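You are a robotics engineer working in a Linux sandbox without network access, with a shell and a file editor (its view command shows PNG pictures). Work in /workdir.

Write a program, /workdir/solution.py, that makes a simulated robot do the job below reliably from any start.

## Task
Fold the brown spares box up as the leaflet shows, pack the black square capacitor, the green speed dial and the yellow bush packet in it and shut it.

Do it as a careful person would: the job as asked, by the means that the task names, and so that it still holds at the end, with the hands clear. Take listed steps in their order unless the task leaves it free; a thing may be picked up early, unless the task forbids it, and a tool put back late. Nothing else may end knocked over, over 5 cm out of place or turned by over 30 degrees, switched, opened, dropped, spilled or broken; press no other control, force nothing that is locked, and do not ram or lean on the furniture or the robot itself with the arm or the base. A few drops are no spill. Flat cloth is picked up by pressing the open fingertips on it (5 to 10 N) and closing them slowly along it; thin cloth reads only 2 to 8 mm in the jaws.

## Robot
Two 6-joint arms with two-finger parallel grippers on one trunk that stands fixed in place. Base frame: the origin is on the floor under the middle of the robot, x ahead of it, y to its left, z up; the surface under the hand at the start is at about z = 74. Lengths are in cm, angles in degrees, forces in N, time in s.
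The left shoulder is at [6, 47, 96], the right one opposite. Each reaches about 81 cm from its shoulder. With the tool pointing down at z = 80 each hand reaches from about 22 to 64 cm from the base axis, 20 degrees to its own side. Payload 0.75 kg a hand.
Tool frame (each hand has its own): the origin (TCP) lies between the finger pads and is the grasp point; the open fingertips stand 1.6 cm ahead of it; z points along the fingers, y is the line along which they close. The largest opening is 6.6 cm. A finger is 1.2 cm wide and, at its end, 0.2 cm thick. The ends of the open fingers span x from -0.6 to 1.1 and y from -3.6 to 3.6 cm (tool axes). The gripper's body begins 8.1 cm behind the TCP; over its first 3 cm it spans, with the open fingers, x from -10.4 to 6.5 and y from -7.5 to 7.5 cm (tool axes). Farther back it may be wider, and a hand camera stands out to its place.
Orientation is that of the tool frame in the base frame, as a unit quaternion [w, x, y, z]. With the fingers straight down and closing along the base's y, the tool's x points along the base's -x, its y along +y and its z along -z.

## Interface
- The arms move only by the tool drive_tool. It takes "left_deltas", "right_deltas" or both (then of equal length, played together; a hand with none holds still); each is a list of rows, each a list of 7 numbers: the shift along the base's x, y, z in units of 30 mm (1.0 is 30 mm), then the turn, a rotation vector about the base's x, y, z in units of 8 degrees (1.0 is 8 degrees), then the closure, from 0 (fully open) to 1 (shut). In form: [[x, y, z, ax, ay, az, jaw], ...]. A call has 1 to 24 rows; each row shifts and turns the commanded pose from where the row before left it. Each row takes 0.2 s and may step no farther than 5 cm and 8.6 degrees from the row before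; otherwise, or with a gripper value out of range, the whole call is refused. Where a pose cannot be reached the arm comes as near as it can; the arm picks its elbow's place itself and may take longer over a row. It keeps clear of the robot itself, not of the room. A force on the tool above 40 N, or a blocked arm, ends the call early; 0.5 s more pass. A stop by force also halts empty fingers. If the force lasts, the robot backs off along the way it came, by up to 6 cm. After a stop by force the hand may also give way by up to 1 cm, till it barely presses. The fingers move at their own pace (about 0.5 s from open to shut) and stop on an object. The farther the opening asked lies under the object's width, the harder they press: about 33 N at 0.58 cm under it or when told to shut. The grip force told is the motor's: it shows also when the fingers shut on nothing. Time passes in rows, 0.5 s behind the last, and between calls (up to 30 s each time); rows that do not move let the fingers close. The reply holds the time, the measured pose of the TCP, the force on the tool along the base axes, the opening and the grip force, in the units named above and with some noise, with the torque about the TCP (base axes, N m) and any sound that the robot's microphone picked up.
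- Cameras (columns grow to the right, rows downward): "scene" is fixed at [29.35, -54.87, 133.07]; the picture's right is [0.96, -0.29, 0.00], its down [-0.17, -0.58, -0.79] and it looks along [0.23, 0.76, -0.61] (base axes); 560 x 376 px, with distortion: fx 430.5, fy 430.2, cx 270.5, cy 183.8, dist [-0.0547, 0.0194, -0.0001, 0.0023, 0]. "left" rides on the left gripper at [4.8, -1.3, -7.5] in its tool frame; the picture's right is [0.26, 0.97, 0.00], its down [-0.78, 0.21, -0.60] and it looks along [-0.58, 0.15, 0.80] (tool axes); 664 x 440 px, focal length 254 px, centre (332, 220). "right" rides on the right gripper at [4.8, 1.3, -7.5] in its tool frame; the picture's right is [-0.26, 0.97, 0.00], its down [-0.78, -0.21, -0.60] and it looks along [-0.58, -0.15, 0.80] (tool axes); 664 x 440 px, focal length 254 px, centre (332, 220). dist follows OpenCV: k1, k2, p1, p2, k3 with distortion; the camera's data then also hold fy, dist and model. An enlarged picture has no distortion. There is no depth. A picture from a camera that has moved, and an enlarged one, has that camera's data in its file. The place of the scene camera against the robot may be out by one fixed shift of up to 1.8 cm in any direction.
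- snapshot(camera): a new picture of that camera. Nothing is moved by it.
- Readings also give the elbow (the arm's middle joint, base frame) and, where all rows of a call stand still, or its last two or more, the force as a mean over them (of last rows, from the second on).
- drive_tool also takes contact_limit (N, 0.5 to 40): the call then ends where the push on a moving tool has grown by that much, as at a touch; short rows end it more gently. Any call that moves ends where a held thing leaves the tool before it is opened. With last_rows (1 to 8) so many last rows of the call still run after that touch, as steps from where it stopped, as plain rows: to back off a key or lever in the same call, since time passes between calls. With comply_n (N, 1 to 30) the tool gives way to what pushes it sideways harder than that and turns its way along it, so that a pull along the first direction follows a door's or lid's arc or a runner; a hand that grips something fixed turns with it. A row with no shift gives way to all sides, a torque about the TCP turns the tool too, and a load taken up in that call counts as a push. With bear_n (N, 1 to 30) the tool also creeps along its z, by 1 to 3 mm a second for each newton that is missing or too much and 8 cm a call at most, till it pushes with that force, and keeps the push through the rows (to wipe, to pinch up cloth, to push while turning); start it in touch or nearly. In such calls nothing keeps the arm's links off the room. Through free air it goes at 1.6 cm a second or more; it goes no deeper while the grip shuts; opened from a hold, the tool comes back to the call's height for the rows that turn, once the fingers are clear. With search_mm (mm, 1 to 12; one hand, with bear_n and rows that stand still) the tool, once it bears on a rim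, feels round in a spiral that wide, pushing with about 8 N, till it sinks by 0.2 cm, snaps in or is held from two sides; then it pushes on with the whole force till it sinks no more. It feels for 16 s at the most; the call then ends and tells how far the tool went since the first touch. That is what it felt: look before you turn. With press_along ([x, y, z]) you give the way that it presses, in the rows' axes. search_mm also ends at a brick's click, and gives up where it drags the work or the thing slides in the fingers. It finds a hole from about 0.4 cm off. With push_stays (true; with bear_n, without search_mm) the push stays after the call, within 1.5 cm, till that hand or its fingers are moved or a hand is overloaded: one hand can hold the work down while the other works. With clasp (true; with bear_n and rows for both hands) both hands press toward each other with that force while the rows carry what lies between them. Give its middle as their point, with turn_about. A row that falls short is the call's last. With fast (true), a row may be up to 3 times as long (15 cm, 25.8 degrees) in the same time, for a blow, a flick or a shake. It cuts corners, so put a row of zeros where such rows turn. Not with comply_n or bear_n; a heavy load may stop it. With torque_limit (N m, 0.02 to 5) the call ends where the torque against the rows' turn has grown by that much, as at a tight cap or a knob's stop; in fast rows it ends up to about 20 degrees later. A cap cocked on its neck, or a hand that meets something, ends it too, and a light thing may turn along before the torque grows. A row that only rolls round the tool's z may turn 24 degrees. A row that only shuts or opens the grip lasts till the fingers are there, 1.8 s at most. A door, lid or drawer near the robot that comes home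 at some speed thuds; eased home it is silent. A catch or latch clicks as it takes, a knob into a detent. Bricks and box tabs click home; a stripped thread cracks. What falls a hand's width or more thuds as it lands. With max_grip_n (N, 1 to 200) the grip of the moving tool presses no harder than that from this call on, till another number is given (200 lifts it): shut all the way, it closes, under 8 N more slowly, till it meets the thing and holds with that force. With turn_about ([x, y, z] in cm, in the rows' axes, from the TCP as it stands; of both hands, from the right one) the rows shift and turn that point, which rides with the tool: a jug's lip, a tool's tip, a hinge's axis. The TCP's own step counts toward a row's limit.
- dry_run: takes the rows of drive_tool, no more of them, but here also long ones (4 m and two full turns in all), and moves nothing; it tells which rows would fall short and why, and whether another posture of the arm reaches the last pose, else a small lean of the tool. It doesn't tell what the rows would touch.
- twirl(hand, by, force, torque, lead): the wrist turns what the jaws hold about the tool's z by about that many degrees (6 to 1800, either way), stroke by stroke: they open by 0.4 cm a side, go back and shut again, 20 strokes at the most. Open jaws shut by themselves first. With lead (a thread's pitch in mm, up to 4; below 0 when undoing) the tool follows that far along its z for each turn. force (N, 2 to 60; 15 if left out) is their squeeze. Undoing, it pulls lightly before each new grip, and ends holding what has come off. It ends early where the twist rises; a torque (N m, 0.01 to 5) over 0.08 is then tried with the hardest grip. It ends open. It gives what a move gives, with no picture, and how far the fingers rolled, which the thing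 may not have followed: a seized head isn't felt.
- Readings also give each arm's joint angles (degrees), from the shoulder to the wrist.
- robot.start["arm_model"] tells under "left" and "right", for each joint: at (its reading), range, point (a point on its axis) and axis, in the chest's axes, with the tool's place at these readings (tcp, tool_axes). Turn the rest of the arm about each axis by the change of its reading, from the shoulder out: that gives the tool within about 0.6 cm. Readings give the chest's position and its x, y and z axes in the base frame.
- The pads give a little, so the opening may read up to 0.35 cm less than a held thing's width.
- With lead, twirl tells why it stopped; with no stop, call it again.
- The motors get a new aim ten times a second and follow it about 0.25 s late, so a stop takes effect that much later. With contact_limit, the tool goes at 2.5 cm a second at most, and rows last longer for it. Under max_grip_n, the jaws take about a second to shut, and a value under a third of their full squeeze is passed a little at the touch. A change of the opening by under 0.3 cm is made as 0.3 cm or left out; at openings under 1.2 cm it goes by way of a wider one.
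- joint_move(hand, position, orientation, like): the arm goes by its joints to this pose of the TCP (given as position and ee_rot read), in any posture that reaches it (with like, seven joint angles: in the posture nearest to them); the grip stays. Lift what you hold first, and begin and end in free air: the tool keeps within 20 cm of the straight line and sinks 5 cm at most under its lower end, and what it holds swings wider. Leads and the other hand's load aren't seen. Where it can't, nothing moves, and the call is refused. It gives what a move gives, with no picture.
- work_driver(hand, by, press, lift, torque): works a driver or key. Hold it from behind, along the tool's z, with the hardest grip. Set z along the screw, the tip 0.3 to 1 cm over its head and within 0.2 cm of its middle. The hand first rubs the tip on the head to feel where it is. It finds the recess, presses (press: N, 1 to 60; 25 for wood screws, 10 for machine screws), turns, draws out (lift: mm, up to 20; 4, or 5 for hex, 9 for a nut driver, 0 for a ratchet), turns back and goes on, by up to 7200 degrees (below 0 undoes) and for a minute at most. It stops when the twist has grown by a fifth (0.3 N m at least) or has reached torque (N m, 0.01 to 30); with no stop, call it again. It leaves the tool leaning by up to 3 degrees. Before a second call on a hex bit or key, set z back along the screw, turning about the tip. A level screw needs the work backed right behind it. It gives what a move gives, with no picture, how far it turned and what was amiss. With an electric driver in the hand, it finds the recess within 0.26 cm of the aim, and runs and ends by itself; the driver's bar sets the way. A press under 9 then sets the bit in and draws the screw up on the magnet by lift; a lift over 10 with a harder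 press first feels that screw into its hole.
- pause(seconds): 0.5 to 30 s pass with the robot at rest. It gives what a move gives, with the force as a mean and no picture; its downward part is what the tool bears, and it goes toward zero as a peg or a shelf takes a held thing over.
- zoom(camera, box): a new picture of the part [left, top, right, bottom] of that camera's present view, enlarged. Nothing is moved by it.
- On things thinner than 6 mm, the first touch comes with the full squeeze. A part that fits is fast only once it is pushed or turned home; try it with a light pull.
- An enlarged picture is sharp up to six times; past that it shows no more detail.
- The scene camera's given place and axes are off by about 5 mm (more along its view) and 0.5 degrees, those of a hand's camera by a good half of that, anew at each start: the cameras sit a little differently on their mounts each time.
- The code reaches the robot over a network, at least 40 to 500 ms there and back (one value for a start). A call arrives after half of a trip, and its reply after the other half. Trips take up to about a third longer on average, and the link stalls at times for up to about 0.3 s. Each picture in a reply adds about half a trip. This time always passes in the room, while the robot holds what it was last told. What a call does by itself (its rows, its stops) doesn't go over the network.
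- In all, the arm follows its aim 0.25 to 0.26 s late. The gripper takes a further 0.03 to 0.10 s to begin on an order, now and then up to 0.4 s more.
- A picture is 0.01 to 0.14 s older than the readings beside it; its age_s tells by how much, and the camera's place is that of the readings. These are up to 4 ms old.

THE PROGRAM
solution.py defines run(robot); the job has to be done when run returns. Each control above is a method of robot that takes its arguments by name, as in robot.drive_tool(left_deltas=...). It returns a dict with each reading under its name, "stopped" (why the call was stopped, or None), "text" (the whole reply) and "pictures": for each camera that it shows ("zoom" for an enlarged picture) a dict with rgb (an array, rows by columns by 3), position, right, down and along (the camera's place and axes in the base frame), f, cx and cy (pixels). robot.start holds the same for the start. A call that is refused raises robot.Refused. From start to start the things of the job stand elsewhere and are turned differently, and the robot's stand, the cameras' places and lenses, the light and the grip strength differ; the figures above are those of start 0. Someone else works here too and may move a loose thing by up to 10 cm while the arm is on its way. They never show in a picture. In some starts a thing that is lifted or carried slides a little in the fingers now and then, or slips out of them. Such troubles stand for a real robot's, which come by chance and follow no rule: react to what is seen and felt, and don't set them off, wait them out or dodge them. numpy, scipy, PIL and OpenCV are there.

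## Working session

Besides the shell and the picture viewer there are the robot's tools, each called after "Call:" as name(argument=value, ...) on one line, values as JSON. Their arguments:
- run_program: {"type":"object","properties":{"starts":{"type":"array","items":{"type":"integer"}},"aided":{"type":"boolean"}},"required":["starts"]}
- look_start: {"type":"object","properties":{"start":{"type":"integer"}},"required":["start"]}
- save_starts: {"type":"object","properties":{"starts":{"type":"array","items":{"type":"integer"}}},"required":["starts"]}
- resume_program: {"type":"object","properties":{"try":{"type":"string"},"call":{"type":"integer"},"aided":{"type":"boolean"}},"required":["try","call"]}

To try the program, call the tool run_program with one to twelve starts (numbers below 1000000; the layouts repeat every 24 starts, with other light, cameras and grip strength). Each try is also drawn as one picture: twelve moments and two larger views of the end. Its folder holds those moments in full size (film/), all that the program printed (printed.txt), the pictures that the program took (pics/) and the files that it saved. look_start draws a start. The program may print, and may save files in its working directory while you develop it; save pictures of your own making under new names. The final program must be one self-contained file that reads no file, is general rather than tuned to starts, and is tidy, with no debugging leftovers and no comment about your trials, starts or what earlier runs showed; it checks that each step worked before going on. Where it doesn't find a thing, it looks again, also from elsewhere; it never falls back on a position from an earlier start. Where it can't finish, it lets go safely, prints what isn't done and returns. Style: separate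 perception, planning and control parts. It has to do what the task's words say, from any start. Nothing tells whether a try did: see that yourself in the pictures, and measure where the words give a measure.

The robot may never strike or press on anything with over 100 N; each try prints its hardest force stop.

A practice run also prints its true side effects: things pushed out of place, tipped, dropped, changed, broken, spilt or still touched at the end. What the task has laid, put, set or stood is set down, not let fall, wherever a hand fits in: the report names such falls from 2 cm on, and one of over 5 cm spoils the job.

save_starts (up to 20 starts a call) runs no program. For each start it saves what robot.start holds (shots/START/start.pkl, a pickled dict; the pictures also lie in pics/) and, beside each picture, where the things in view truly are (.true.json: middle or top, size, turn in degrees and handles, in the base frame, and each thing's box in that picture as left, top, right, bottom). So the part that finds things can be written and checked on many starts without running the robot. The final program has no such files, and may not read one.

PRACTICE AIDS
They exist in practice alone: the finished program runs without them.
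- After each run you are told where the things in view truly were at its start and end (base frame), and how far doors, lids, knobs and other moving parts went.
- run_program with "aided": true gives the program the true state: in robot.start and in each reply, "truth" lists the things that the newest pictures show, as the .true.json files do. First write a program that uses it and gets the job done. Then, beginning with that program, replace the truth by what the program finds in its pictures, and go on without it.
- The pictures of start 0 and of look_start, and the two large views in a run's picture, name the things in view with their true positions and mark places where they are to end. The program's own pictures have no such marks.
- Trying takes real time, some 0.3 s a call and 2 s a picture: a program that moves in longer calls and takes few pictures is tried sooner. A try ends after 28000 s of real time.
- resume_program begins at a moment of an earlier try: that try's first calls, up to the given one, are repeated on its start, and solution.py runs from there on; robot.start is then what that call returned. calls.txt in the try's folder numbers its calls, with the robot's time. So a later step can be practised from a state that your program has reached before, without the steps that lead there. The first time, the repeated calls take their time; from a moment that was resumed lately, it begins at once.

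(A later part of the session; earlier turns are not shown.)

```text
truly, at the start (base frame, cm): brown spares box middle [32.2, 10.9, 74.1], turned -4.0 degrees; black square capacitor middle [59.7, 26.1, 74.9], turned -129.0 degrees; brown spares box inside top [32.2, 11.0, 74.3], turned -4.0 degrees; green speed dial middle [59.6, 6.0, 74.9], turned 142.0 degrees; yellow bush packet middle [53.8, 14.3, 74.9], turned 174.0 degrees; brown spares box inner wall middle [31.0, -5.8, 74.1], turned to -0.0 degrees (shut 90.0, open 0.0); brown spares box wall top middle [31.2, -2.9, 74.1], turned to -0.0 degrees (shut 90.0, open 0.0); brown spares box front wall middle [31.4, 0.1, 74.1], turned to -0.0 degrees (shut 90.0, open 0.0); brown spares box right front ear middle [42.2, -0.7, 74.1], turned to -0.0 degrees (shut 90.0, open 0.0); brown spares box left front ear middle [20.7, 1.0, 74.1], turned to -0.0 degrees (shut 90.0, open 0.0); brown spares box right side middle [43.0, 10.1, 74.1], turned to -0.0 degrees (shut 90.0, open 0.0); brown spares box back wall middle [33.0, 21.7, 74.1], turned to -0.0 degrees (shut 90.0, open 0.0); small folded blue t-shirt middle [40.0, -32.0, 77.1], turned -89.0 degrees; brown spares box left side middle [21.4, 11.7, 74.1], turned to -0.0 degrees (shut 90.0, open 0.0); brown spares box lid middle [33.8, 31.9, 74.1], turned to 0.0 degrees (shut 90.0, open 0.0); small folded grey t-shirt middle [40.3, -31.6, 75.0], turned -91.0 degrees
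truly, at the end (base frame, cm): brown spares box wall top middle [41.5, -12.6, 79.5], turned to 80.1 degrees (shut 90.0, open 0.0); brown spares box lid middle [41.3, -4.0, 79.2], turned to 94.0 degrees (shut 90.0, open 0.0); brown spares box left lid wing middle [33.8, -4.5, 77.2], turned to 95.1 degrees (shut 90.0, open 0.0); brown spares box inner wall middle [41.5, -12.2, 76.9], turned to 99.0 degrees (shut 90.0, open 0.0); brown spares box front wall middle [41.5, -12.9, 76.8], turned to 89.6 degrees (shut 90.0, open 0.0); brown spares box left side middle [33.2, -5.0, 76.8], turned to 91.4 degrees (shut 90.0, open 0.0); brown spares box lid flap middle [41.5, -11.7, 76.8], turned to 85.8 degrees (shut 90.0, open 0.0); brown spares box back wall middle [41.1, 3.5, 76.8], turned to 87.8 degrees (shut 90.0, open 0.0); brown spares box right side middle [49.5, -4.5, 76.8], turned to 89.7 degrees (shut 90.0, open 0.0); small folded blue t-shirt middle [40.0, -32.0, 77.1], turned -89.0 degrees; small folded grey t-shirt middle [40.3, -31.6, 75.0], turned -91.0 degrees; leaflet middle [77.7, 14.0, 87.3], turned -90.0 degrees
truly, parts that move: brown spares box inner wall turns from 90 (shut) to 0 (open) degrees: -0 at the start, -0 to 140.5 on the way, 99 at the end; brown spares box wall top turns from 90 (shut) to 0 (open) degrees: -0 at the start, -2.4 to 80.5 on the way, 80.1 at the end; brown spares box front wall turns from 90 (shut) to 0 (open) degrees: -0 at the start, -0 to 90.6 on the way, 89.6 at the end; brown spares box right front ear turns from 90 (shut) to 0 (open) degrees: -0 at the start, -58.2 to 157.7 on the way, 89.6 at the end; brown spares box left front ear turns from 90 (shut) to 0 (open) degrees: -0 at the start, -57 to 152.7 on the way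, 89.6 at the end; brown spares box right side turns from 90 (shut) to 0 (open) degrees: -0 at the start, -0 to 154.7 on the way, 89.7 at the end; brown spares box back wall turns from 90 (shut) to 0 (open) degrees: -0 at the start, -1.6 to 90.5 on the way, 87.8 at the end; brown spares box left side turns from 90 (shut) to 0 (open) degrees: -0 at the start, -0 to 154.3 on the way, 91.4 at the end
The box is folded, packed and shut.

start 165: the program ran to its end; ended at 1655 s after 910 calls; force stops 0; side effects: none; picture: runs/102_start165/film.png
truly, at the start (base frame, cm): brown spares box middle [37.9, 3.1, 74.1], turned 11.0 degrees; black square capacitor middle [51.4, 30.9, 74.9], turned 41.0 degrees; brown spares box inside top [37.9, 3.2, 74.3], turned 11.0 degrees; green speed dial middle [63.8, 12.0, 74.9], turned 0.0 degrees; yellow bush packet middle [57.7, -1.6, 74.9], turned 59.0 degrees; brown spares box lid middle [33.9, 23.8, 74.1], turned to 0.0 degrees (shut 90.0, open 0.0); brown spares box back wall middle [35.9, 13.7, 74.1], turned to -0.0 degrees (shut 90.0, open 0.0); brown spares box right lid wing middle [43.4, 26.0, 74.1], turned to 0.0 degrees (shut 90.0, open 0.0); brown spares box right back ear middle [46.5, 15.7, 74.1], turned to 0.0 degrees (shut 90.0, open 0.0); brown spares box left lid wing middle [24.3, 22.3, 74.1], turned to 0.0 degrees (shut 90.0, open 0.0); brown spares box lid flap middle [32.0, 33.5, 74.1], turned to 0.0 degrees (shut 90.0, open 0.0); brown spares box left back ear middle [25.3, 11.6, 74.1], turned to 0.0 degrees (shut 90.0, open 0.0); brown spares box left front ear middle [29.4, -9.5, 74.1], turned to -0.0 degrees (shut 90.0, open 0.0); brown spares box left side middle [27.3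, 1.0, 74.1], turned to -0.0 degrees (shut 90.0, open 0.0); brown spares box front wall middle [40.0, -7.6, 74.1], turned to -0.0 degrees (shut 90.0, open 0.0); brown spares box wall top middle [40.5, -10.5, 74.1], turned to -0.0 degrees (shut 90.0, open 0.0)
truly, at the end (base frame, cm): brown spares box middle [42.1, -4.0, 74.1], turned 1.0 degrees; brown spares box wall top middle [42.1, -11.8, 79.5], turned to 80.2 degrees (shut 90.0, open 0.0); brown spares box lid middle [42.0, -3.3, 79.3], turned to 93.7 degrees (shut 90.0, open 0.0); brown spares box left lid wing middle [34.5, -3.6, 77.2], turned to 94.5 degrees (shut 90.0, open 0.0); brown spares box inner wall middle [42.1, -11.4, 76.9], turned to 98.9 degrees (shut 90.0, open 0.0); brown spares box lid flap middle [42.1, -11.0, 76.9], turned to 86.1 degrees (shut 90.0, open 0.0); brown spares box left side middle [34.0, -4.0, 76.8], turned to 91.4 degrees (shut 90.0, open 0.0); brown spares box front wall middle [42.1, -12.1, 76.8], turned to 89.6 degrees (shut 90.0, open 0.0); brown spares box back wall middle [42.0, 4.3, 76.8], turned to 87.7 degrees (shut 90.0, open 0.0); brown spares box right side middle [50.2, -3.9, 76.8], turned to 89.7 degrees (shut 90.0, open 0.0); small folded blue t-shirt middle [40.0, -32.0, 77.1], turned -89.0 degrees; small folded grey t-shirt middle [40.3, -31.5, 75.0], turned -91.0 degrees; leaflet middle [77.7, 14.0, 87.3], turned -90.0 degrees
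truly, parts that move: brown spares box lid turns from 90 (shut) to 0 (open) degrees: 0 at the start, -0.5 to 94.7 on the way, 93.7 at the end; brown spares box back wall turns from 90 (shut) to 0 (open) degrees: -0 at the start, -1.5 to 90.5 on the way, 87.7 at the end; brown spares box right lid wing turns from 90 (shut) to 0 (open) degrees: 0 at the start, 0 to 172 on the way, 97 at the end; brown spares box right back ear turns from 90 (shut) to 0 (open) degrees: 0 at the start, -26.6 to 151.9 on the way, 89.5 at the end; brown spares box left lid wing turns from 90 (shut) to 0 (open) degrees: 0 at the start, 0 to 172 on the way, 94.5 at the end; brown spares box lid flap turns from 90 (shut) to 0 (open) degrees: 0 at the start, 0 to 132.1 on the way, 86.1 at the end; brown spares box left back ear turns from 90 (shut) to 0 (open) degrees: 0 at the start, -31 to 150.4 on the way, 89.5 at the end; brown spares box left front ear turns from 90 (shut) to 0 (open) degrees: -0 at the start, -31 to 150.8 on the way, 89.6 at the end
The box is folded, packed and shut.

start 166: the program ran to its end; ended at 1381 s after 881 calls; force stops 0; side effects: none; picture: runs/102_start166/film.png
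truly, at the start (base frame, cm): brown spares box middle [40.7, 14.2, 74.1], turned 16.0 degrees; black square capacitor middle [61.0, 18.4, 74.9], turned 34.0 degrees; brown spares box inside top [40.6, 14.3, 74.3], turned 16.0 degrees; green speed dial middle [63.0, 9.2, 74.9], turned 169.0 degrees; yellow bush packet middle [58.4, -1.6, 74.9], turned -77.0 degrees; brown spares box left front ear middle [33.3, 0.9, 74.1], turned to -0.0 degrees (shut 90.0, open 0.0); brown spares box inner wall middle [45.3, -1.9, 74.1], turned to -0.0 degrees (shut 90.0, open 0.0); brown spares box wall top middle [44.5, 0.9, 74.1], turned to -0.0 degrees (shut 90.0, open 0.0); brown spares box front wall middle [43.7, 3.8, 74.1], turned to -0.0 degrees (shut 90.0, open 0.0); brown spares box left side middle [30.3, 11.2, 74.1], turned to -0.0 degrees (shut 90.0, open 0.0); brown spares box back wall middle [37.7, 24.6, 74.1], turned to -0.0 degrees (shut 90.0, open 0.0); brown spares box left back ear middle [27.3, 21.5, 74.1], turned to 0.0 degrees (shut 90.0, open 0.0); brown spares box lid middle [34.8, 34.5, 74.1], turned to 0.0 degrees (shut 90.0, open 0.0); brown spares box left lid wing middle [25.4, 32.1, 74.1], turned to 0.0 degrees (shut 90.0, open 0.0); brown spares box right front ear middle [54.0, 6.8, 74.1], turned to -0.0 degrees (shut 90.0, open 0.0); brown spares box right back ear middle [48.1, 27.5, 74.1], turned to 0.0 degrees (shut 90.0, open 0.0)
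truly, at the end (base frame, cm): brown spares box middle [36.4, -8.5, 74.1], turned -3.0 degrees; brown spares box inside top [36.4, -8.3, 74.3], turned -3.0 degrees; brown spares box wall top middle [36.0, -16.3, 79.5], turned to 80.7 degrees (shut 90.0, open 0.0); brown spares box lid middle [36.5, -7.7, 79.3], turned to 93.5 degrees (shut 90.0, open 0.0); brown spares box inner wall middle [36.0, -15.9, 76.9], turned to 98.4 degrees (shut 90.0, open 0.0); brown spares box lid flap middle [36.0, -15.5, 76.9], turned to 86.4 degrees (shut 90.0, open 0.0); brown spares box front wall middle [35.9, -16.6, 76.8], turned to 89.5 degrees (shut 90.0, open 0.0); brown spares box left lid wing middle [28.9, -7.6, 77.2], turned to 94.6 degrees (shut 90.0, open 0.0); brown spares box left side middle [28.4, -8.0, 76.8], turned to 91.4 degrees (shut 90.0, open 0.0); brown spares box back wall middle [36.9, -0.2, 76.8], turned to 87.7 degrees (shut 90.0, open 0.0); brown spares box right side middle [44.6, -8.9, 76.8], turned to 89.6 degrees (shut 90.0, open 0.0); small folded blue t-shirt middle [40.0, -32.0, 77.1], turned -89.0 degrees; small folded grey t-shirt middle [40.3, -31.5, 75.0], turned -91.0 degrees; leaflet middle [77.7, 14.0, 87.3], turned -90.0 degrees
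truly, parts that move: brown spares box left front ear turns from 90 (shut) to 0 (open) degrees: -0 at the start, -42 to 149 on the way, 89.6 at the end; brown spares box inner wall turns from 90 (shut) to 0 (open) degrees: -0 at the start, -0 to 125.3 on the way, 98.4 at the end; brown spares box wall top turns from 90 (shut) to 0 (open) degrees: -0 at the start, -2.7 to 81 on the way, 80.7 at the end; brown spares box front wall turns from 90 (shut) to 0 (open) degrees: -0 at the start, -0 to 90.5 on the way, 89.5 at the end; brown spares box left side turns from 90 (shut) to 0 (open) degrees: -0 at the start, -0 to 150.1 on the way, 91.4 at the end; brown spares box back wall turns from 90 (shut) to 0 (open) degrees: -0 at the start, -1.4 to 90.5 on the way, 87.7 at the end; brown spares box left back ear turns from 90 (shut) to 0 (open) degrees: 0 at the start, -41.9 to 151.1 on the way, 89.5 at the end; brown spares box lid turns from 90 (shut) to 0 (open) degrees: 0 at the start, -0.5 to 93.5 on the way, 93.5 at the end
The box is folded, packed and shut.

start 167: the program ran to its end; ended at 1770 s after 911 calls; force stops 1, the hardest at 42 N; side effects: none; picture: runs/102_start167/film.png
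truly, at the start (base frame, cm): brown spares box middle [36.1, 17.2, 74.1], turned 18.0 degrees; black square capacitor middle [57.7, 26.0, 74.9], turned 69.0 degrees; brown spares box inside top [36.1, 17.4, 74.3], turned 18.0 degrees; green speed dial middle [55.8, 2.7, 74.9], turned 21.0 degrees; yellow bush packet middle [56.8, -6.1, 74.9], turned -121.0 degrees; brown spares box right back ear middle [43.0, 30.8, 74.1], turned to 0.0 degrees (shut 90.0, open 0.0); brown spares box right side middle [46.4, 20.6, 74.1], turned to -0.0 degrees (shut 90.0, open 0.0); brown spares box back wall middle [32.8, 27.5, 74.1], turned to -0.0 degrees (shut 90.0, open 0.0); brown spares box right lid wing middle [38.7, 40.7, 74.1], turned to 0.0 degrees (shut 90.0, open 0.0); brown spares box left front ear middle [29.2, 3.7, 74.1], turned to -0.0 degrees (shut 90.0, open 0.0); brown spares box lid middle [29.5, 37.3, 74.1], turned to 0.0 degrees (shut 90.0, open 0.0); brown spares box right front ear middle [49.8, 10.4, 74.1], turned to -0.0 degrees (shut 90.0, open 0.0); brown spares box left back ear middle [22.5, 24.1, 74.1], turned to 0.0 degrees (shut 90.0, open 0.0); brown spares box inner wall middle [41.4, 1.3, 74.1], turned to -0.0 degrees (shut 90.0, open 0.0); brown spares box front wall middle [39.5, 7.0, 74.1], turned to -0.0 degrees (shut 90.0, open 0.0); brown spares box left side middle [25.9, 13.9, 74.1], turned to -0.0 degrees (shut 90.0, open 0.0)
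truly, at the end (base frame, cm): brown spares box inside top [40.2, -3.8, 74.3], turned -2.0 degrees; brown spares box wall top middle [39.9, -11.8, 79.5], turned to 80.2 degrees (shut 90.0, open 0.0); brown spares box lid middle [40.2, -3.2, 79.1], turned to 94.7 degrees (shut 90.0, open 0.0); brown spares box inner wall middle [39.9, -11.4, 76.9], turned to 98.9 degrees (shut 90.0, open 0.0); brown spares box front wall middle [39.9, -12.1, 76.8], turned to 89.6 degrees (shut 90.0, open 0.0); brown spares box lid flap middle [39.9, -10.9, 76.6], turned to 85.1 degrees (shut 90.0, open 0.0); brown spares box left lid wing middle [32.6, -3.2, 77.1], turned to 92.2 degrees (shut 90.0, open 0.0); brown spares box left side middle [32.1, -3.6, 76.8], turned to 91.4 degrees (shut 90.0, open 0.0); brown spares box back wall middle [40.5, 4.3, 76.8], turned to 87.8 degrees (shut 90.0, open 0.0); brown spares box right side middle [48.3, -4.2, 76.8], turned to 89.7 degrees (shut 90.0, open 0.0); small folded blue t-shirt middle [40.0, -32.0, 77.1], turned -89.0 degrees; small folded grey t-shirt middle [40.3, -31.6, 75.0], turned -91.0 degrees; leaflet middle [77.7, 14.0, 87.3], turned -90.0 degrees
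truly, parts that move: brown spares box right back ear turns from 90 (shut) to 0 (open) degrees: 0 at the start, -33.4 to 153.3 on the way, 89.5 at the end; brown spares box right side turns from 90 (shut) to 0 (open) degrees: -0 at the start, -0 to 148.1 on the way, 89.7 at the end; brown spares box back wall turns from 90 (shut) to 0 (open) degrees: -0 at the start, -1.5 to 90.5 on the way, 87.8 at the end; brown spares box right lid wing turns from 90 (shut) to 0 (open) degrees: 0 at the start, 0 to 172 on the way, 96.5 at the end; brown spares box left front ear turns from 90 (shut) to 0 (open) degrees: -0 at the start, -48.1 to 154.2 on the way, 89.6 at the end; brown spares box lid turns from 90 (shut) to 0 (open) degrees: 0 at the start, -0.5 to 94.8 on the way, 94.7 at the end; brown spares box right front ear turns from 90 (shut) to 0 (open) degrees: -0 at the start, -33.5 to 137.6 on the way, 89.6 at the end; brown spares box left back ear turns from 90 (shut) to 0 (open) degrees: 0 at the start, -48 to 152.9 on the way, 89.5 at the end
While trying to lift the inner wall: stopped in row 5 (left hand): the force on the tool passed its limit at 42 N (the readings are from after the stop); the commanded pose is now the measured one
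While trying to raise the front wall: the box has moved
While trying to raise the front wall: the box has moved
The box is folded, packed and shut.

start 168: the program ran to its end; ended at 1477 s after 851 calls; force stops 0; side effects: none; picture: runs/102_start168/film.png
truly, at the start (base frame, cm): brown spares box middle [37.1, 3.4, 74.1], turned -4.0 degrees; black square capacitor middle [58.7, 20.3, 74.9], turned 47.0 degrees; brown spares box inside top [37.1, 3.6, 74.3], turned -4.0 degrees; green speed dial middle [56.0, 27.1, 74.9], turned 176.0 degrees; yellow bush packet middle [59.9, 10.9, 74.9], turned 162.0 degrees; brown spares box wall top middle [36.2, -10.4, 74.1], turned to -0.0 degrees (shut 90.0, open 0.0); brown spares box front wall middle [36.4, -7.4, 74.1], turned to -0.0 degrees (shut 90.0, open 0.0); brown spares box inner wall middle [36.1, -13.3, 74.1], turned to 0.0 degrees (shut 90.0, open 0.0); brown spares box left front ear middle [25.7, -6.6, 74.1], turned to -0.0 degrees (shut 90.0, open 0.0); brown spares box lid flap middle [39.0, 34.3, 74.1], turned to 0.0 degrees (shut 90.0, open 0.0); brown spares box right front ear middle [47.2, -8.0, 74.1], turned to -0.0 degrees (shut 90.0, open 0.0); brown spares box left side middle [26.3, 4.1, 74.1], turned to -0.0 degrees (shut 90.0, open 0.0); long spacer middle [36.8, 56.5, 78.6], turned 90.0 degrees; brown spares box right side middle [47.9, 2.8, 74.1], turned to -0.0 degrees (shut 90.0, open 0.0); brown spares box right lid wing middle [48.2, 24.2, 74.1], turned to 0.0 degrees (shut 90.0, open 0.0); brown spares box lid middle [38.4, 24.5, 74.1], turned to 0.0 degrees (shut 90.0, open 0.0)
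truly, at the end (base frame, cm): brown spares box inside top [41.6, -5.2, 74.3], turned 0.0 degrees; brown spares box wall top middle [41.6, -13.2, 79.5], turned to 80.0 degrees (shut 90.0, open 0.0); brown spares box lid middle [41.6, -4.6, 79.1], turned to 94.7 degrees (shut 90.0, open 0.0); brown spares box left lid wing middle [34.1, -4.9, 77.1], turned to 95.3 degrees (shut 90.0, open 0.0); brown spares box inner wall middle [41.6, -12.8, 77.0], turned to 99.1 degrees (shut 90.0, open 0.0); brown spares box left side middle [33.5, -5.3, 76.8], turned to 91.4 degrees (shut 90.0, open 0.0); brown spares box front wall middle [41.6, -13.5, 76.8], turned to 89.6 degrees (shut 90.0, open 0.0); brown spares box lid flap middle [41.6, -12.3, 76.6], turned to 85.1 degrees (shut 90.0, open 0.0); brown spares box back wall middle [41.6, 2.9, 76.8], turned to 87.8 degrees (shut 90.0, open 0.0); brown spares box right side middle [49.8, -5.3, 76.8], turned to 89.7 degrees (shut 90.0, open 0.0); small folded blue t-shirt middle [40.0, -32.0, 77.1], turned -89.0 degrees; small folded grey t-shirt middle [40.3, -31.6, 75.0], turned -91.0 degrees; leaflet middle [77.7, 14.0, 87.3], turned -90.0 degrees
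truly, parts that move: brown spares box wall top turns from 90 (shut) to 0 (open) degrees: -0 at the start, -2.3 to 80.2 on the way, 80 at the end; brown spares box front wall turns from 90 (shut) to 0 (open) degrees: -0 at the start, -0 to 90.5 on the way, 89.6 at the end; brown spares box inner wall turns from 90 (shut) to 0 (open) degrees: 0 at the start, 0 to 131.6 on the way, 99.1 at the end; brown spares box left front ear turns from 90 (shut) to 0 (open) degrees: -0 at the start, -44.4 to 151.3 on the way, 89.6 at the end; brown spares box lid flap turns from 90 (shut) to 0 (open) degrees: 0 at the start, 0 to 134.7 on the way, 85.1 at the end; brown spares box right front ear turns from 90 (shut) to 0 (open) degrees: -0 at the start, -31.4 to 144 on the way, 89.6 at the end; brown spares box left side turns from 90 (shut) to 0 (open) degrees: -0 at the start, -0 to 150.8 on the way, 91.4 at the end; brown spares box right side turns from 90 (shut) to 0 (open) degrees: -0 at the start, -0 to 147.7 on the way, 89.7 at the end
The box is folded, packed and shut.

start 169: the program ran to its end; ended at 1541 s after 863 calls; force stops 0; side effects: none; picture: runs/102_start169/film.png
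truly, at the start (base frame, cm): brown spares box middle [38.6, 16.5, 74.1], turned 21.0 degrees; black square capacitor middle [60.5, 15.8, 74.9], turned -176.0 degrees; brown spares box inside top [38.5, 16.6, 74.3], turned 21.0 degrees; green speed dial middle [60.6, 6.0, 74.9], turned -134.0 degrees; yellow bush packet middle [58.4, -7.5, 74.9], turned 177.0 degrees; brown spares box left front ear middle [32.5, 2.5, 74.1], turned to -0.0 degrees (shut 90.0, open 0.0); brown spares box back wall middle [34.6, 26.5, 74.1], turned to -0.0 degrees (shut 90.0, open 0.0); brown spares box right back ear middle [44.7, 30.4, 74.1], turned to 0.0 degrees (shut 90.0, open 0.0); brown spares box inner wall middle [44.7, 0.9, 74.1], turned to -0.0 degrees (shut 90.0, open 0.0); brown spares box wall top middle [43.6, 3.6, 74.1], turned to -0.0 degrees (shut 90.0, open 0.0); brown spares box right side middle [48.6, 20.4, 74.1], turned to -0.0 degrees (shut 90.0, open 0.0); brown spares box left side middle [28.5, 12.5, 74.1], turned to -0.0 degrees (shut 90.0, open 0.0); brown spares box front wall middle [42.5, 6.4, 74.1], turned to -0.0 degrees (shut 90.0, open 0.0); brown spares box lid middle [30.8, 36.1, 74.1], turned to 0.0 degrees (shut 90.0, open 0.0); brown spares box left back ear middle [24.6, 22.5, 74.1], turned to 0.0 degrees (shut 90.0, open 0.0); brown spares box right lid wing middle [39.8, 40.0, 74.1], turned to 0.0 degrees (shut 90.0, open 0.0)
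truly, at the end (base frame, cm): brown spares box middle [40.7, -4.5, 74.1], turned 0.0 degrees; brown spares box wall top middle [40.7, -12.4, 79.5], turned to 80.4 degrees (shut 90.0, open 0.0); brown spares box lid middle [40.8, -3.8, 79.4], turned to 92.7 degrees (shut 90.0, open 0.0); brown spares box left lid wing middle [33.2, -4.1, 77.4], turned to 95.5 degrees (shut 90.0, open 0.0); brown spares box lid flap middle [40.7, -11.5, 77.2], turned to 87.1 degrees (shut 90.0, open 0.0); brown spares box inner wall middle [40.7, -12.0, 76.9], turned to 98.7 degrees (shut 90.0, open 0.0); brown spares box left side middle [32.7, -4.5, 76.8], turned to 91.4 degrees (shut 90.0, open 0.0); brown spares box front wall middle [40.7, -12.7, 76.8], turned to 89.6 degrees (shut 90.0, open 0.0); brown spares box back wall middle [40.8, 3.7, 76.8], turned to 87.7 degrees (shut 90.0, open 0.0); brown spares box right side middle [48.9, -4.6, 76.8], turned to 89.6 degrees (shut 90.0, open 0.0); small folded blue t-shirt middle [40.0, -32.0, 77.1], turned -89.0 degrees; small folded grey t-shirt middle [40.3, -31.6, 75.0], turned -91.0 degrees; leaflet middle [77.2, 12.8, 87.3], turned -92.0 degrees
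truly, parts that move: brown spares box left front ear turns from 90 (shut) to 0 (open) degrees: -0 at the start, -39.2 to 151.5 on the way, 89.6 at the end; brown spares box back wall turns from 90 (shut) to 0 (open) degrees: -0 at the start, -1.6 to 90.5 on the way, 87.7 at the end; brown spares box right back ear turns from 90 (shut) to 0 (open) degrees: 0 at the start, -26.9 to 153.5 on the way, 89.5 at the end; brown spares box inner wall turns from 90 (shut) to 0 (open) degrees: -0 at the start, -0 to 131.5 on the way, 98.7 at the end; brown spares box wall top turns from 90 (shut) to 0 (open) degrees: -0 at the start, -2.1 to 80.7 on the way, 80.4 at the end; brown spares box right side turns from 90 (shut) to 0 (open) degrees: -0 at the start, -0 to 146 on the way, 89.6 at the end; brown spares box left side turns from 90 (shut) to 0 (open) degrees: -0 at the start, -0 to 149.5 on the way, 91.4 at the end; brown spares box front wall turns from 90 (shut) to 0 (open) degrees: -0 at the start, -0 to 90.5 on the way, 89.6 at the end
The box is folded, packed and shut.

start 170: the program ran to its end; ended at 1441 s after 910 calls; force stops 0; side effects: none; picture: runs/102_start170/film.png
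truly, at the start (base frame, cm): brown spares box middle [35.8, 4.2, 74.1], turned 31.0 degrees; black square capacitor middle [56.4, 31.7, 74.9], turned 74.0 degrees; brown spares box inside top [35.7, 4.3, 74.3], turned 31.0 degrees; green speed dial middle [58.4, -0.5, 74.9], turned -169.0 degrees; yellow bush packet middle [54.0, 12.6, 74.9], turned -157.0 degrees; brown spares box left front ear middle [31.9, -10.6, 74.1], turned to -0.0 degrees (shut 90.0, open 0.0); brown spares box front wall middle [41.3, -5.1, 74.1], turned to -0.0 degrees (shut 90.0, open 0.0); brown spares box wall top middle [42.8, -7.7, 74.1], turned to -0.0 degrees (shut 90.0, open 0.0); brown spares box inner wall middle [44.3, -10.2, 74.1], turned to 0.0 degrees (shut 90.0, open 0.0); brown spares box left side middle [26.4, -1.3, 74.1], turned to -0.0 degrees (shut 90.0, open 0.0); brown spares box right front ear middle [50.5, 0.4, 74.1], turned to -0.0 degrees (shut 90.0, open 0.0); small folded blue t-shirt middle [40.0, -32.0, 77.1], turned -89.0 degrees; brown spares box right lid wing middle [33.2, 27.6, 74.1], turned to 0.0 degrees (shut 90.0, open 0.0); brown spares box left back ear middle [21.0, 7.9, 74.1], turned to 0.0 degrees (shut 90.0, open 0.0); long spacer middle [36.8, 56.5, 78.6], turned 90.0 degrees; brown spares box right side middle [45.1, 9.7, 74.1], turned to -0.0 degrees (shut 90.0, open 0.0)
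truly, at the end (base frame, cm): brown spares box wall top middle [41.0, -13.3, 79.5], turned to 81.1 degrees (shut 90.0, open 0.0); brown spares box lid middle [40.7, -4.7, 79.4], turned to 92.9 degrees (shut 90.0, open 0.0); brown spares box lid flap middle [40.9, -12.5, 77.1], turned to 86.9 degrees (shut 90.0, open 0.0); brown spares box inner wall middle [41.0, -12.9, 76.9], turned to 98.1 degrees (shut 90.0, open 0.0); brown spares box front wall middle [41.0, -13.6, 76.8], turned to 89.5 degrees (shut 90.0, open 0.0); brown spares box back wall middle [40.4, 2.8, 76.8], turned to 87.7 degrees (shut 90.0, open 0.0); brown spares box left lid wing middle [33.1, -5.3, 77.3], turned to 93.9 degrees (shut 90.0, open 0.0); brown spares box left side middle [32.6, -5.7, 76.8], turned to 91.4 degrees (shut 90.0, open 0.0); small folded blue t-shirt middle [40.0, -32.0, 77.1], turned -89.0 degrees; brown spares box right side middle [48.9, -5.2, 76.8], turned to 89.6 degrees (shut 90.0, open 0.0); small folded grey t-shirt middle [40.3, -31.5, 75.0], turned -91.0 degrees; leaflet middle [74.5, 16.5, 87.3], turned -92.0 degrees
truly, parts that move: brown spares box left front ear turns from 90 (shut) to 0 (open) degrees: -0 at the start, -49.2 to 150 on the way, 89.6 at the end; brown spares box front wall turns from 90 (shut) to 0 (open) degrees: -0 at the start, -0 to 90.5 on the way, 89.5 at the end; brown spares box wall top turns from 90 (shut) to 0 (open) degrees: -0 at the start, -3.6 to 81.3 on the way, 81.1 at the end; brown spares box inner wall turns from 90 (shut) to 0 (open) degrees: 0 at the start, 0 to 130.5 on the way, 98.1 at the end; brown spares box left side turns from 90 (shut) to 0 (open) degrees: -0 at the start, -0 to 152.1 on the way, 91.4 at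 the end; brown spares box right front ear turns from 90 (shut) to 0 (open) degrees: -0 at the start, -27.9 to 134.3 on the way, 89.6 at the end; brown spares box right lid wing turns from 90 (shut) to 0 (open) degrees: 0 at the start, 0 to 172 on the way, 95.6 at the end; brown spares box left back ear turns from 90 (shut) to 0 (open) degrees: 0 at the start, -49.2 to 152 on the way, 89.5 at the end
The box is folded, packed and shut.

start 171: the program ran to its end; ended at 1679 s after 913 calls; force stops 0; side effects: none; picture: runs/102_start171/film.png
truly, at the start (base frame, cm): brown spares box middle [36.0, 3.7, 74.1], turned 11.0 degrees; black square capacitor middle [59.9, -1.2, 74.9], turned 38.0 degrees; brown spares box inside top [36.0, 3.9, 74.3], turned 11.0 degrees; green speed dial middle [58.4, 29.7, 74.9], turned 133.0 degrees; yellow bush packet middle [55.1, 17.4, 74.9], turned 53.0 degrees; brown spares box left front ear middle [27.5, -8.9, 74.1], turned to -0.0 degrees (shut 90.0, open 0.0); brown spares box lid middle [32.0, 24.4, 74.1], turned to 0.0 degrees (shut 90.0, open 0.0); brown spares box left side middle [25.4, 1.6, 74.1], turned to -0.0 degrees (shut 90.0, open 0.0); brown spares box front wall middle [38.1, -6.9, 74.1], turned to -0.0 degrees (shut 90.0, open 0.0); brown spares box right lid wing middle [41.5, 26.6, 74.1], turned to 0.0 degrees (shut 90.0, open 0.0); brown spares box back wall middle [34.0, 14.3, 74.1], turned to -0.0 degrees (shut 90.0, open 0.0); brown spares box wall top middle [38.7, -9.9, 74.1], turned to -0.0 degrees (shut 90.0, open 0.0); brown spares box inner wall middle [39.2, -12.8, 74.1], turned to 0.0 degrees (shut 90.0, open 0.0); brown spares box right back ear middle [44.6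, 16.3, 74.1], turned to 0.0 degrees (shut 90.0, open 0.0); brown spares box left lid wing middle [22.4, 22.9, 74.1], turned to 0.0 degrees (shut 90.0, open 0.0); brown spares box lid flap middle [30.1, 34.1, 74.1], turned to 0.0 degrees (shut 90.0, open 0.0)
truly, at the end (base frame, cm): brown spares box middle [37.8, -5.4, 74.1], turned -2.0 degrees; brown spares box inside top [37.9, -5.3, 74.3], turned -2.0 degrees; brown spares box wall top middle [37.5, -13.3, 79.5], turned to 78.9 degrees (shut 90.0, open 0.0); brown spares box lid middle [37.9, -4.7, 79.1], turned to 94.6 degrees (shut 90.0, open 0.0); brown spares box inner wall middle [37.5, -12.9, 77.0], turned to 100.2 degrees (shut 90.0, open 0.0); brown spares box front wall middle [37.5, -13.6, 76.8], turned to 89.6 degrees (shut 90.0, open 0.0); brown spares box lid flap middle [37.6, -12.4, 76.6], turned to 85.2 degrees (shut 90.0, open 0.0); brown spares box left lid wing middle [30.4, -4.7, 77.1], turned to 96.4 degrees (shut 90.0, open 0.0); brown spares box left side middle [29.8, -5.1, 76.8], turned to 91.4 degrees (shut 90.0, open 0.0); brown spares box back wall middle [38.2, 2.8, 76.8], turned to 87.8 degrees (shut 90.0, open 0.0); brown spares box right side middle [46.0, -5.8, 76.8], turned to 89.7 degrees (shut 90.0, open 0.0); small folded blue t-shirt middle [40.0, -32.0, 77.1], turned -89.0 degrees; small folded grey t-shirt middle [40.3, -31.6, 75.0], turned -91.0 degrees; leaflet middle [78.1, 16.2, 87.3], turned -91.0 degrees
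truly, parts that move: brown spares box left front ear turns from 90 (shut) to 0 (open) degrees: -0 at the start, -53.5 to 153.4 on the way, 89.6 at the end; brown spares box lid turns from 90 (shut) to 0 (open) degrees: 0 at the start, -0.4 to 94.7 on the way, 94.6 at the end; brown spares box left side turns from 90 (shut) to 0 (open) degrees: -0 at the start, -0 to 153.2 on the way, 91.4 at the end; brown spares box front wall turns from 90 (shut) to 0 (open) degrees: -0 at the start, -0 to 90.6 on the way, 89.6 at the end; brown spares box right lid wing turns from 90 (shut) to 0 (open) degrees: 0 at the start, 0 to 172 on the way, 97.3 at the end; brown spares box back wall turns from 90 (shut) to 0 (open) degrees: -0 at the start, -1.3 to 90.5 on the way, 87.8 at the end; brown spares box wall top turns from 90 (shut) to 0 (open) degrees: -0 at the start, -0.8 to 80.5 on the way, 78.9 at the end; brown spares box inner wall turns from 90 (shut) to 0 (open) degrees: 0 at the start, 0 to 140 on the way, 100.2 at the end
While trying to raise the front wall: the box has moved
While trying to raise the front wall: the box has moved
The box is folded, packed and shut.

start 172: the program ran to its end; ended at 1430 s after 932 calls; force stops 0; side effects: none; picture: runs/102_start172/film.png
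truly, at the start (base frame, cm): brown spares box middle [42.4, 11.0, 74.1], turned 8.0 degrees; black square capacitor middle [62.6, 13.4, 74.9], turned 89.0 degrees; brown spares box inside top [42.4, 11.2, 74.3], turned 8.0 degrees; green speed dial middle [60.2, 21.8, 74.9], turned 168.0 degrees; yellow bush packet middle [60.8, -5.4, 74.9], turned 103.0 degrees; brown spares box right lid wing middle [49.1, 33.6, 74.1], turned to 0.0 degrees (shut 90.0, open 0.0); brown spares box lid middle [39.5, 31.9, 74.1], turned to 0.0 degrees (shut 90.0, open 0.0); brown spares box lid flap middle [38.1, 41.7, 74.1], turned to 0.0 degrees (shut 90.0, open 0.0); brown spares box left front ear middle [33.3, -1.1, 74.1], turned to -0.0 degrees (shut 90.0, open 0.0); brown spares box right back ear middle [51.6, 23.2, 74.1], turned to 0.0 degrees (shut 90.0, open 0.0); brown spares box back wall middle [40.9, 21.7, 74.1], turned to -0.0 degrees (shut 90.0, open 0.0); brown spares box wall top middle [44.4, -2.7, 74.1], turned to -0.0 degrees (shut 90.0, open 0.0); brown spares box inner wall middle [44.8, -5.6, 74.1], turned to -0.0 degrees (shut 90.0, open 0.0); brown spares box front wall middle [44.0, 0.3, 74.1], turned to -0.0 degrees (shut 90.0, open 0.0); brown spares box left lid wing middle [29.8, 30.9, 74.1], turned to 0.0 degrees (shut 90.0, open 0.0); brown spares box left side middle [31.7, 9.5, 74.1], turned to -0.0 degrees (shut 90.0, open 0.0)
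truly, at the end (base frame, cm): brown spares box middle [40.3, -5.1, 74.1], turned 2.0 degrees; brown spares box inside top [40.3, -5.0, 74.3], turned 2.0 degrees; brown spares box wall top middle [40.6, -13.0, 79.5], turned to 81.1 degrees (shut 90.0, open 0.0); brown spares box lid middle [40.3, -4.4, 79.1], turned to 94.7 degrees (shut 90.0, open 0.0); brown spares box inner wall middle [40.6, -12.6, 76.9], turned to 98.1 degrees (shut 90.0, open 0.0); brown spares box left lid wing middle [32.8, -4.9, 77.1], turned to 93.7 degrees (shut 90.0, open 0.0); brown spares box front wall middle [40.6, -13.3, 76.8], turned to 89.5 degrees (shut 90.0, open 0.0); brown spares box left side middle [32.3, -5.4, 76.8], turned to 91.4 degrees (shut 90.0, open 0.0); brown spares box lid flap middle [40.6, -12.2, 76.6], turned to 85.1 degrees (shut 90.0, open 0.0); brown spares box back wall middle [40.1, 3.1, 76.8], turned to 87.8 degrees (shut 90.0, open 0.0); brown spares box right side middle [48.5, -4.9, 76.8], turned to 89.7 degrees (shut 90.0, open 0.0); small folded blue t-shirt middle [40.0, -32.0, 77.1], turned -89.0 degrees; small folded grey t-shirt middle [40.3, -31.6, 75.0], turned -91.0 degrees; leaflet middle [77.7, 14.0, 87.3], turned -90.0 degrees
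truly, parts that move: brown spares box right lid wing turns from 90 (shut) to 0 (open) degrees: 0 at the start, 0 to 172 on the way, 95.3 at the end; brown spares box lid turns from 90 (shut) to 0 (open) degrees: 0 at the start, -0.4 to 94.7 on the way, 94.7 at the end; brown spares box lid flap turns from 90 (shut) to 0 (open) degrees: 0 at the start, 0 to 139.1 on the way, 85.1 at the end; brown spares box left front ear turns from 90 (shut) to 0 (open) degrees: -0 at the start, -55.5 to 148.7 on the way, 89.6 at the end; brown spares box right back ear turns from 90 (shut) to 0 (open) degrees: 0 at the start, -26.4 to 154.2 on the way, 89.5 at the end; brown spares box back wall turns from 90 (shut) to 0 (open) degrees: -0 at the start, -1.3 to 90.5 on the way, 87.8 at the end; brown spares box wall top turns from 90 (shut) to 0 (open) degrees: -0 at the start, -2.3 to 81.3 on the way, 81.1 at the end; brown spares box inner wall turns from 90 (shut) to 0 (open) degrees: -0 at the start, -0 to 126 on the way, 98.1 at the end
The box is folded, packed and shut.
```

```bash
cd /workdir; cmp solution.py dev/solution_102.py && echo same; ls runs | tail -15; ls runs/102_start163; ls runs/102_start163/pics | tail -30; cat dev/mp.py
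```

```text
same
099_start154
100_start154
101_start155
102_start163
102_start164
102_start165
102_start166
102_start167
102_start168
102_start169
102_start170
102_start171
102_start172
102_start178
102_start186
calls.txt
film
film.png
pics
printed.txt
solution.py
822_left.json
822_left.png
824_left.json
824_left.png
835_left.json
835_left.png
836_right.json
836_right.png
838_left.json
838_left.png
839_right.json
839_right.png
848_left.json
848_left.png
865_left.json
865_left.png
866_right.json
866_right.png
868_left.json
868_left.png
869_right.json
869_right.png
878_left.json
878_left.png
900_right.json
900_right.png
929_left.json
929_left.png
930_right.json
930_right.png
import sys,glob
from PIL import Image, ImageDraw
run=sys.argv[1]; ims=[]
for n in sys.argv[2:]:
    f=sorted(glob.glob(f'/workdir/runs/{run}/pics/{n}_*.png'))[0]
    im=Image.open(f).convert('RGB').resize((498,330)); ImageDraw.Draw(im).text((4,4),n,fill=(255,0,0)); ims.append(im)
W=3; H=(len(ims)+W-1)//W
m=Image.new('RGB',(498*W,330*H))
for i,im in enumerate(ims): m.paste(im,(498*(i%W),330*(i//W)))
m.save('/workdir/dev/m.png')
```

```bash
cd /workdir; cat runs/102_start163/printed.txt | tail -60; ls runs/102_start163/film; tail -120 runs/102_start163/calls.txt | cut -c1-150 | head -60
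```

```text
The box is folded, packed and shut.
00_0s.png
01_55s.png
02_107s.png
03_155s.png
04_230s.png
05_330s.png
06_508s.png
07_698s.png
08_868s.png
09_1015s.png
10_1250s.png
11_1434s.png
752 1234.5 s drive_tool
753 1235.8 s drive_tool
754 1237.0 s drive_tool
755 1238.5 s drive_tool
756 1240.0 s drive_tool
757 1241.4 s drive_tool
758 1242.9 s drive_tool
759 1244.3 s drive_tool
760 1245.8 s drive_tool
761 1247.3 s drive_tool
762 1249.1 s drive_tool
763 1250.2 s drive_tool
764 1252.1 s drive_tool
765 1252.2 s snapshot
766 1254.4 s drive_tool
767 1254.5 s snapshot
768 1256.9 s drive_tool
769 1258.3 s drive_tool
770 1259.2 s drive_tool
771 1260.0 s drive_tool
772 1260.9 s drive_tool
773 1264.8 s drive_tool
774 1266.8 s drive_tool
775 1268.7 s drive_tool
776 1270.9 s drive_tool
777 1273.6 s drive_tool
778 1273.8 s snapshot
779 1274.0 s snapshot
780 1279.2 s drive_tool
781 1279.3 s snapshot
782 1279.6 s snapshot
783 1280.8 s drive_tool
784 1281.7 s drive_tool
785 1283.3 s drive_tool
786 1285.0 s drive_tool
787 1286.1 s drive_tool
788 1287.2 s drive_tool
789 1288.3 s drive_tool
790 1290.2 s drive_tool
791 1290.3 s snapshot
792 1291.9 s drive_tool
793 1292.8 s drive_tool
794 1293.6 s drive_tool
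795 1297.3 s drive_tool
796 1299.0 s drive_tool
797 1300.7 s drive_tool
798 1302.3 s drive_tool
799 1304.0 s drive_tool
800 1305.7 s drive_tool
801 1307.3 s drive_tool
802 1316.0 s pause
803 1321.2 s drive_tool
804 1323.1 s drive_tool
805 1324.8 s drive_tool
806 1329.2 s drive_tool
807 1329.4 s snapshot
808 1329.6 s snapshot
809 1334.8 s drive_tool
810 1334.9 s snapshot
811 1335.2 s snapshot
```

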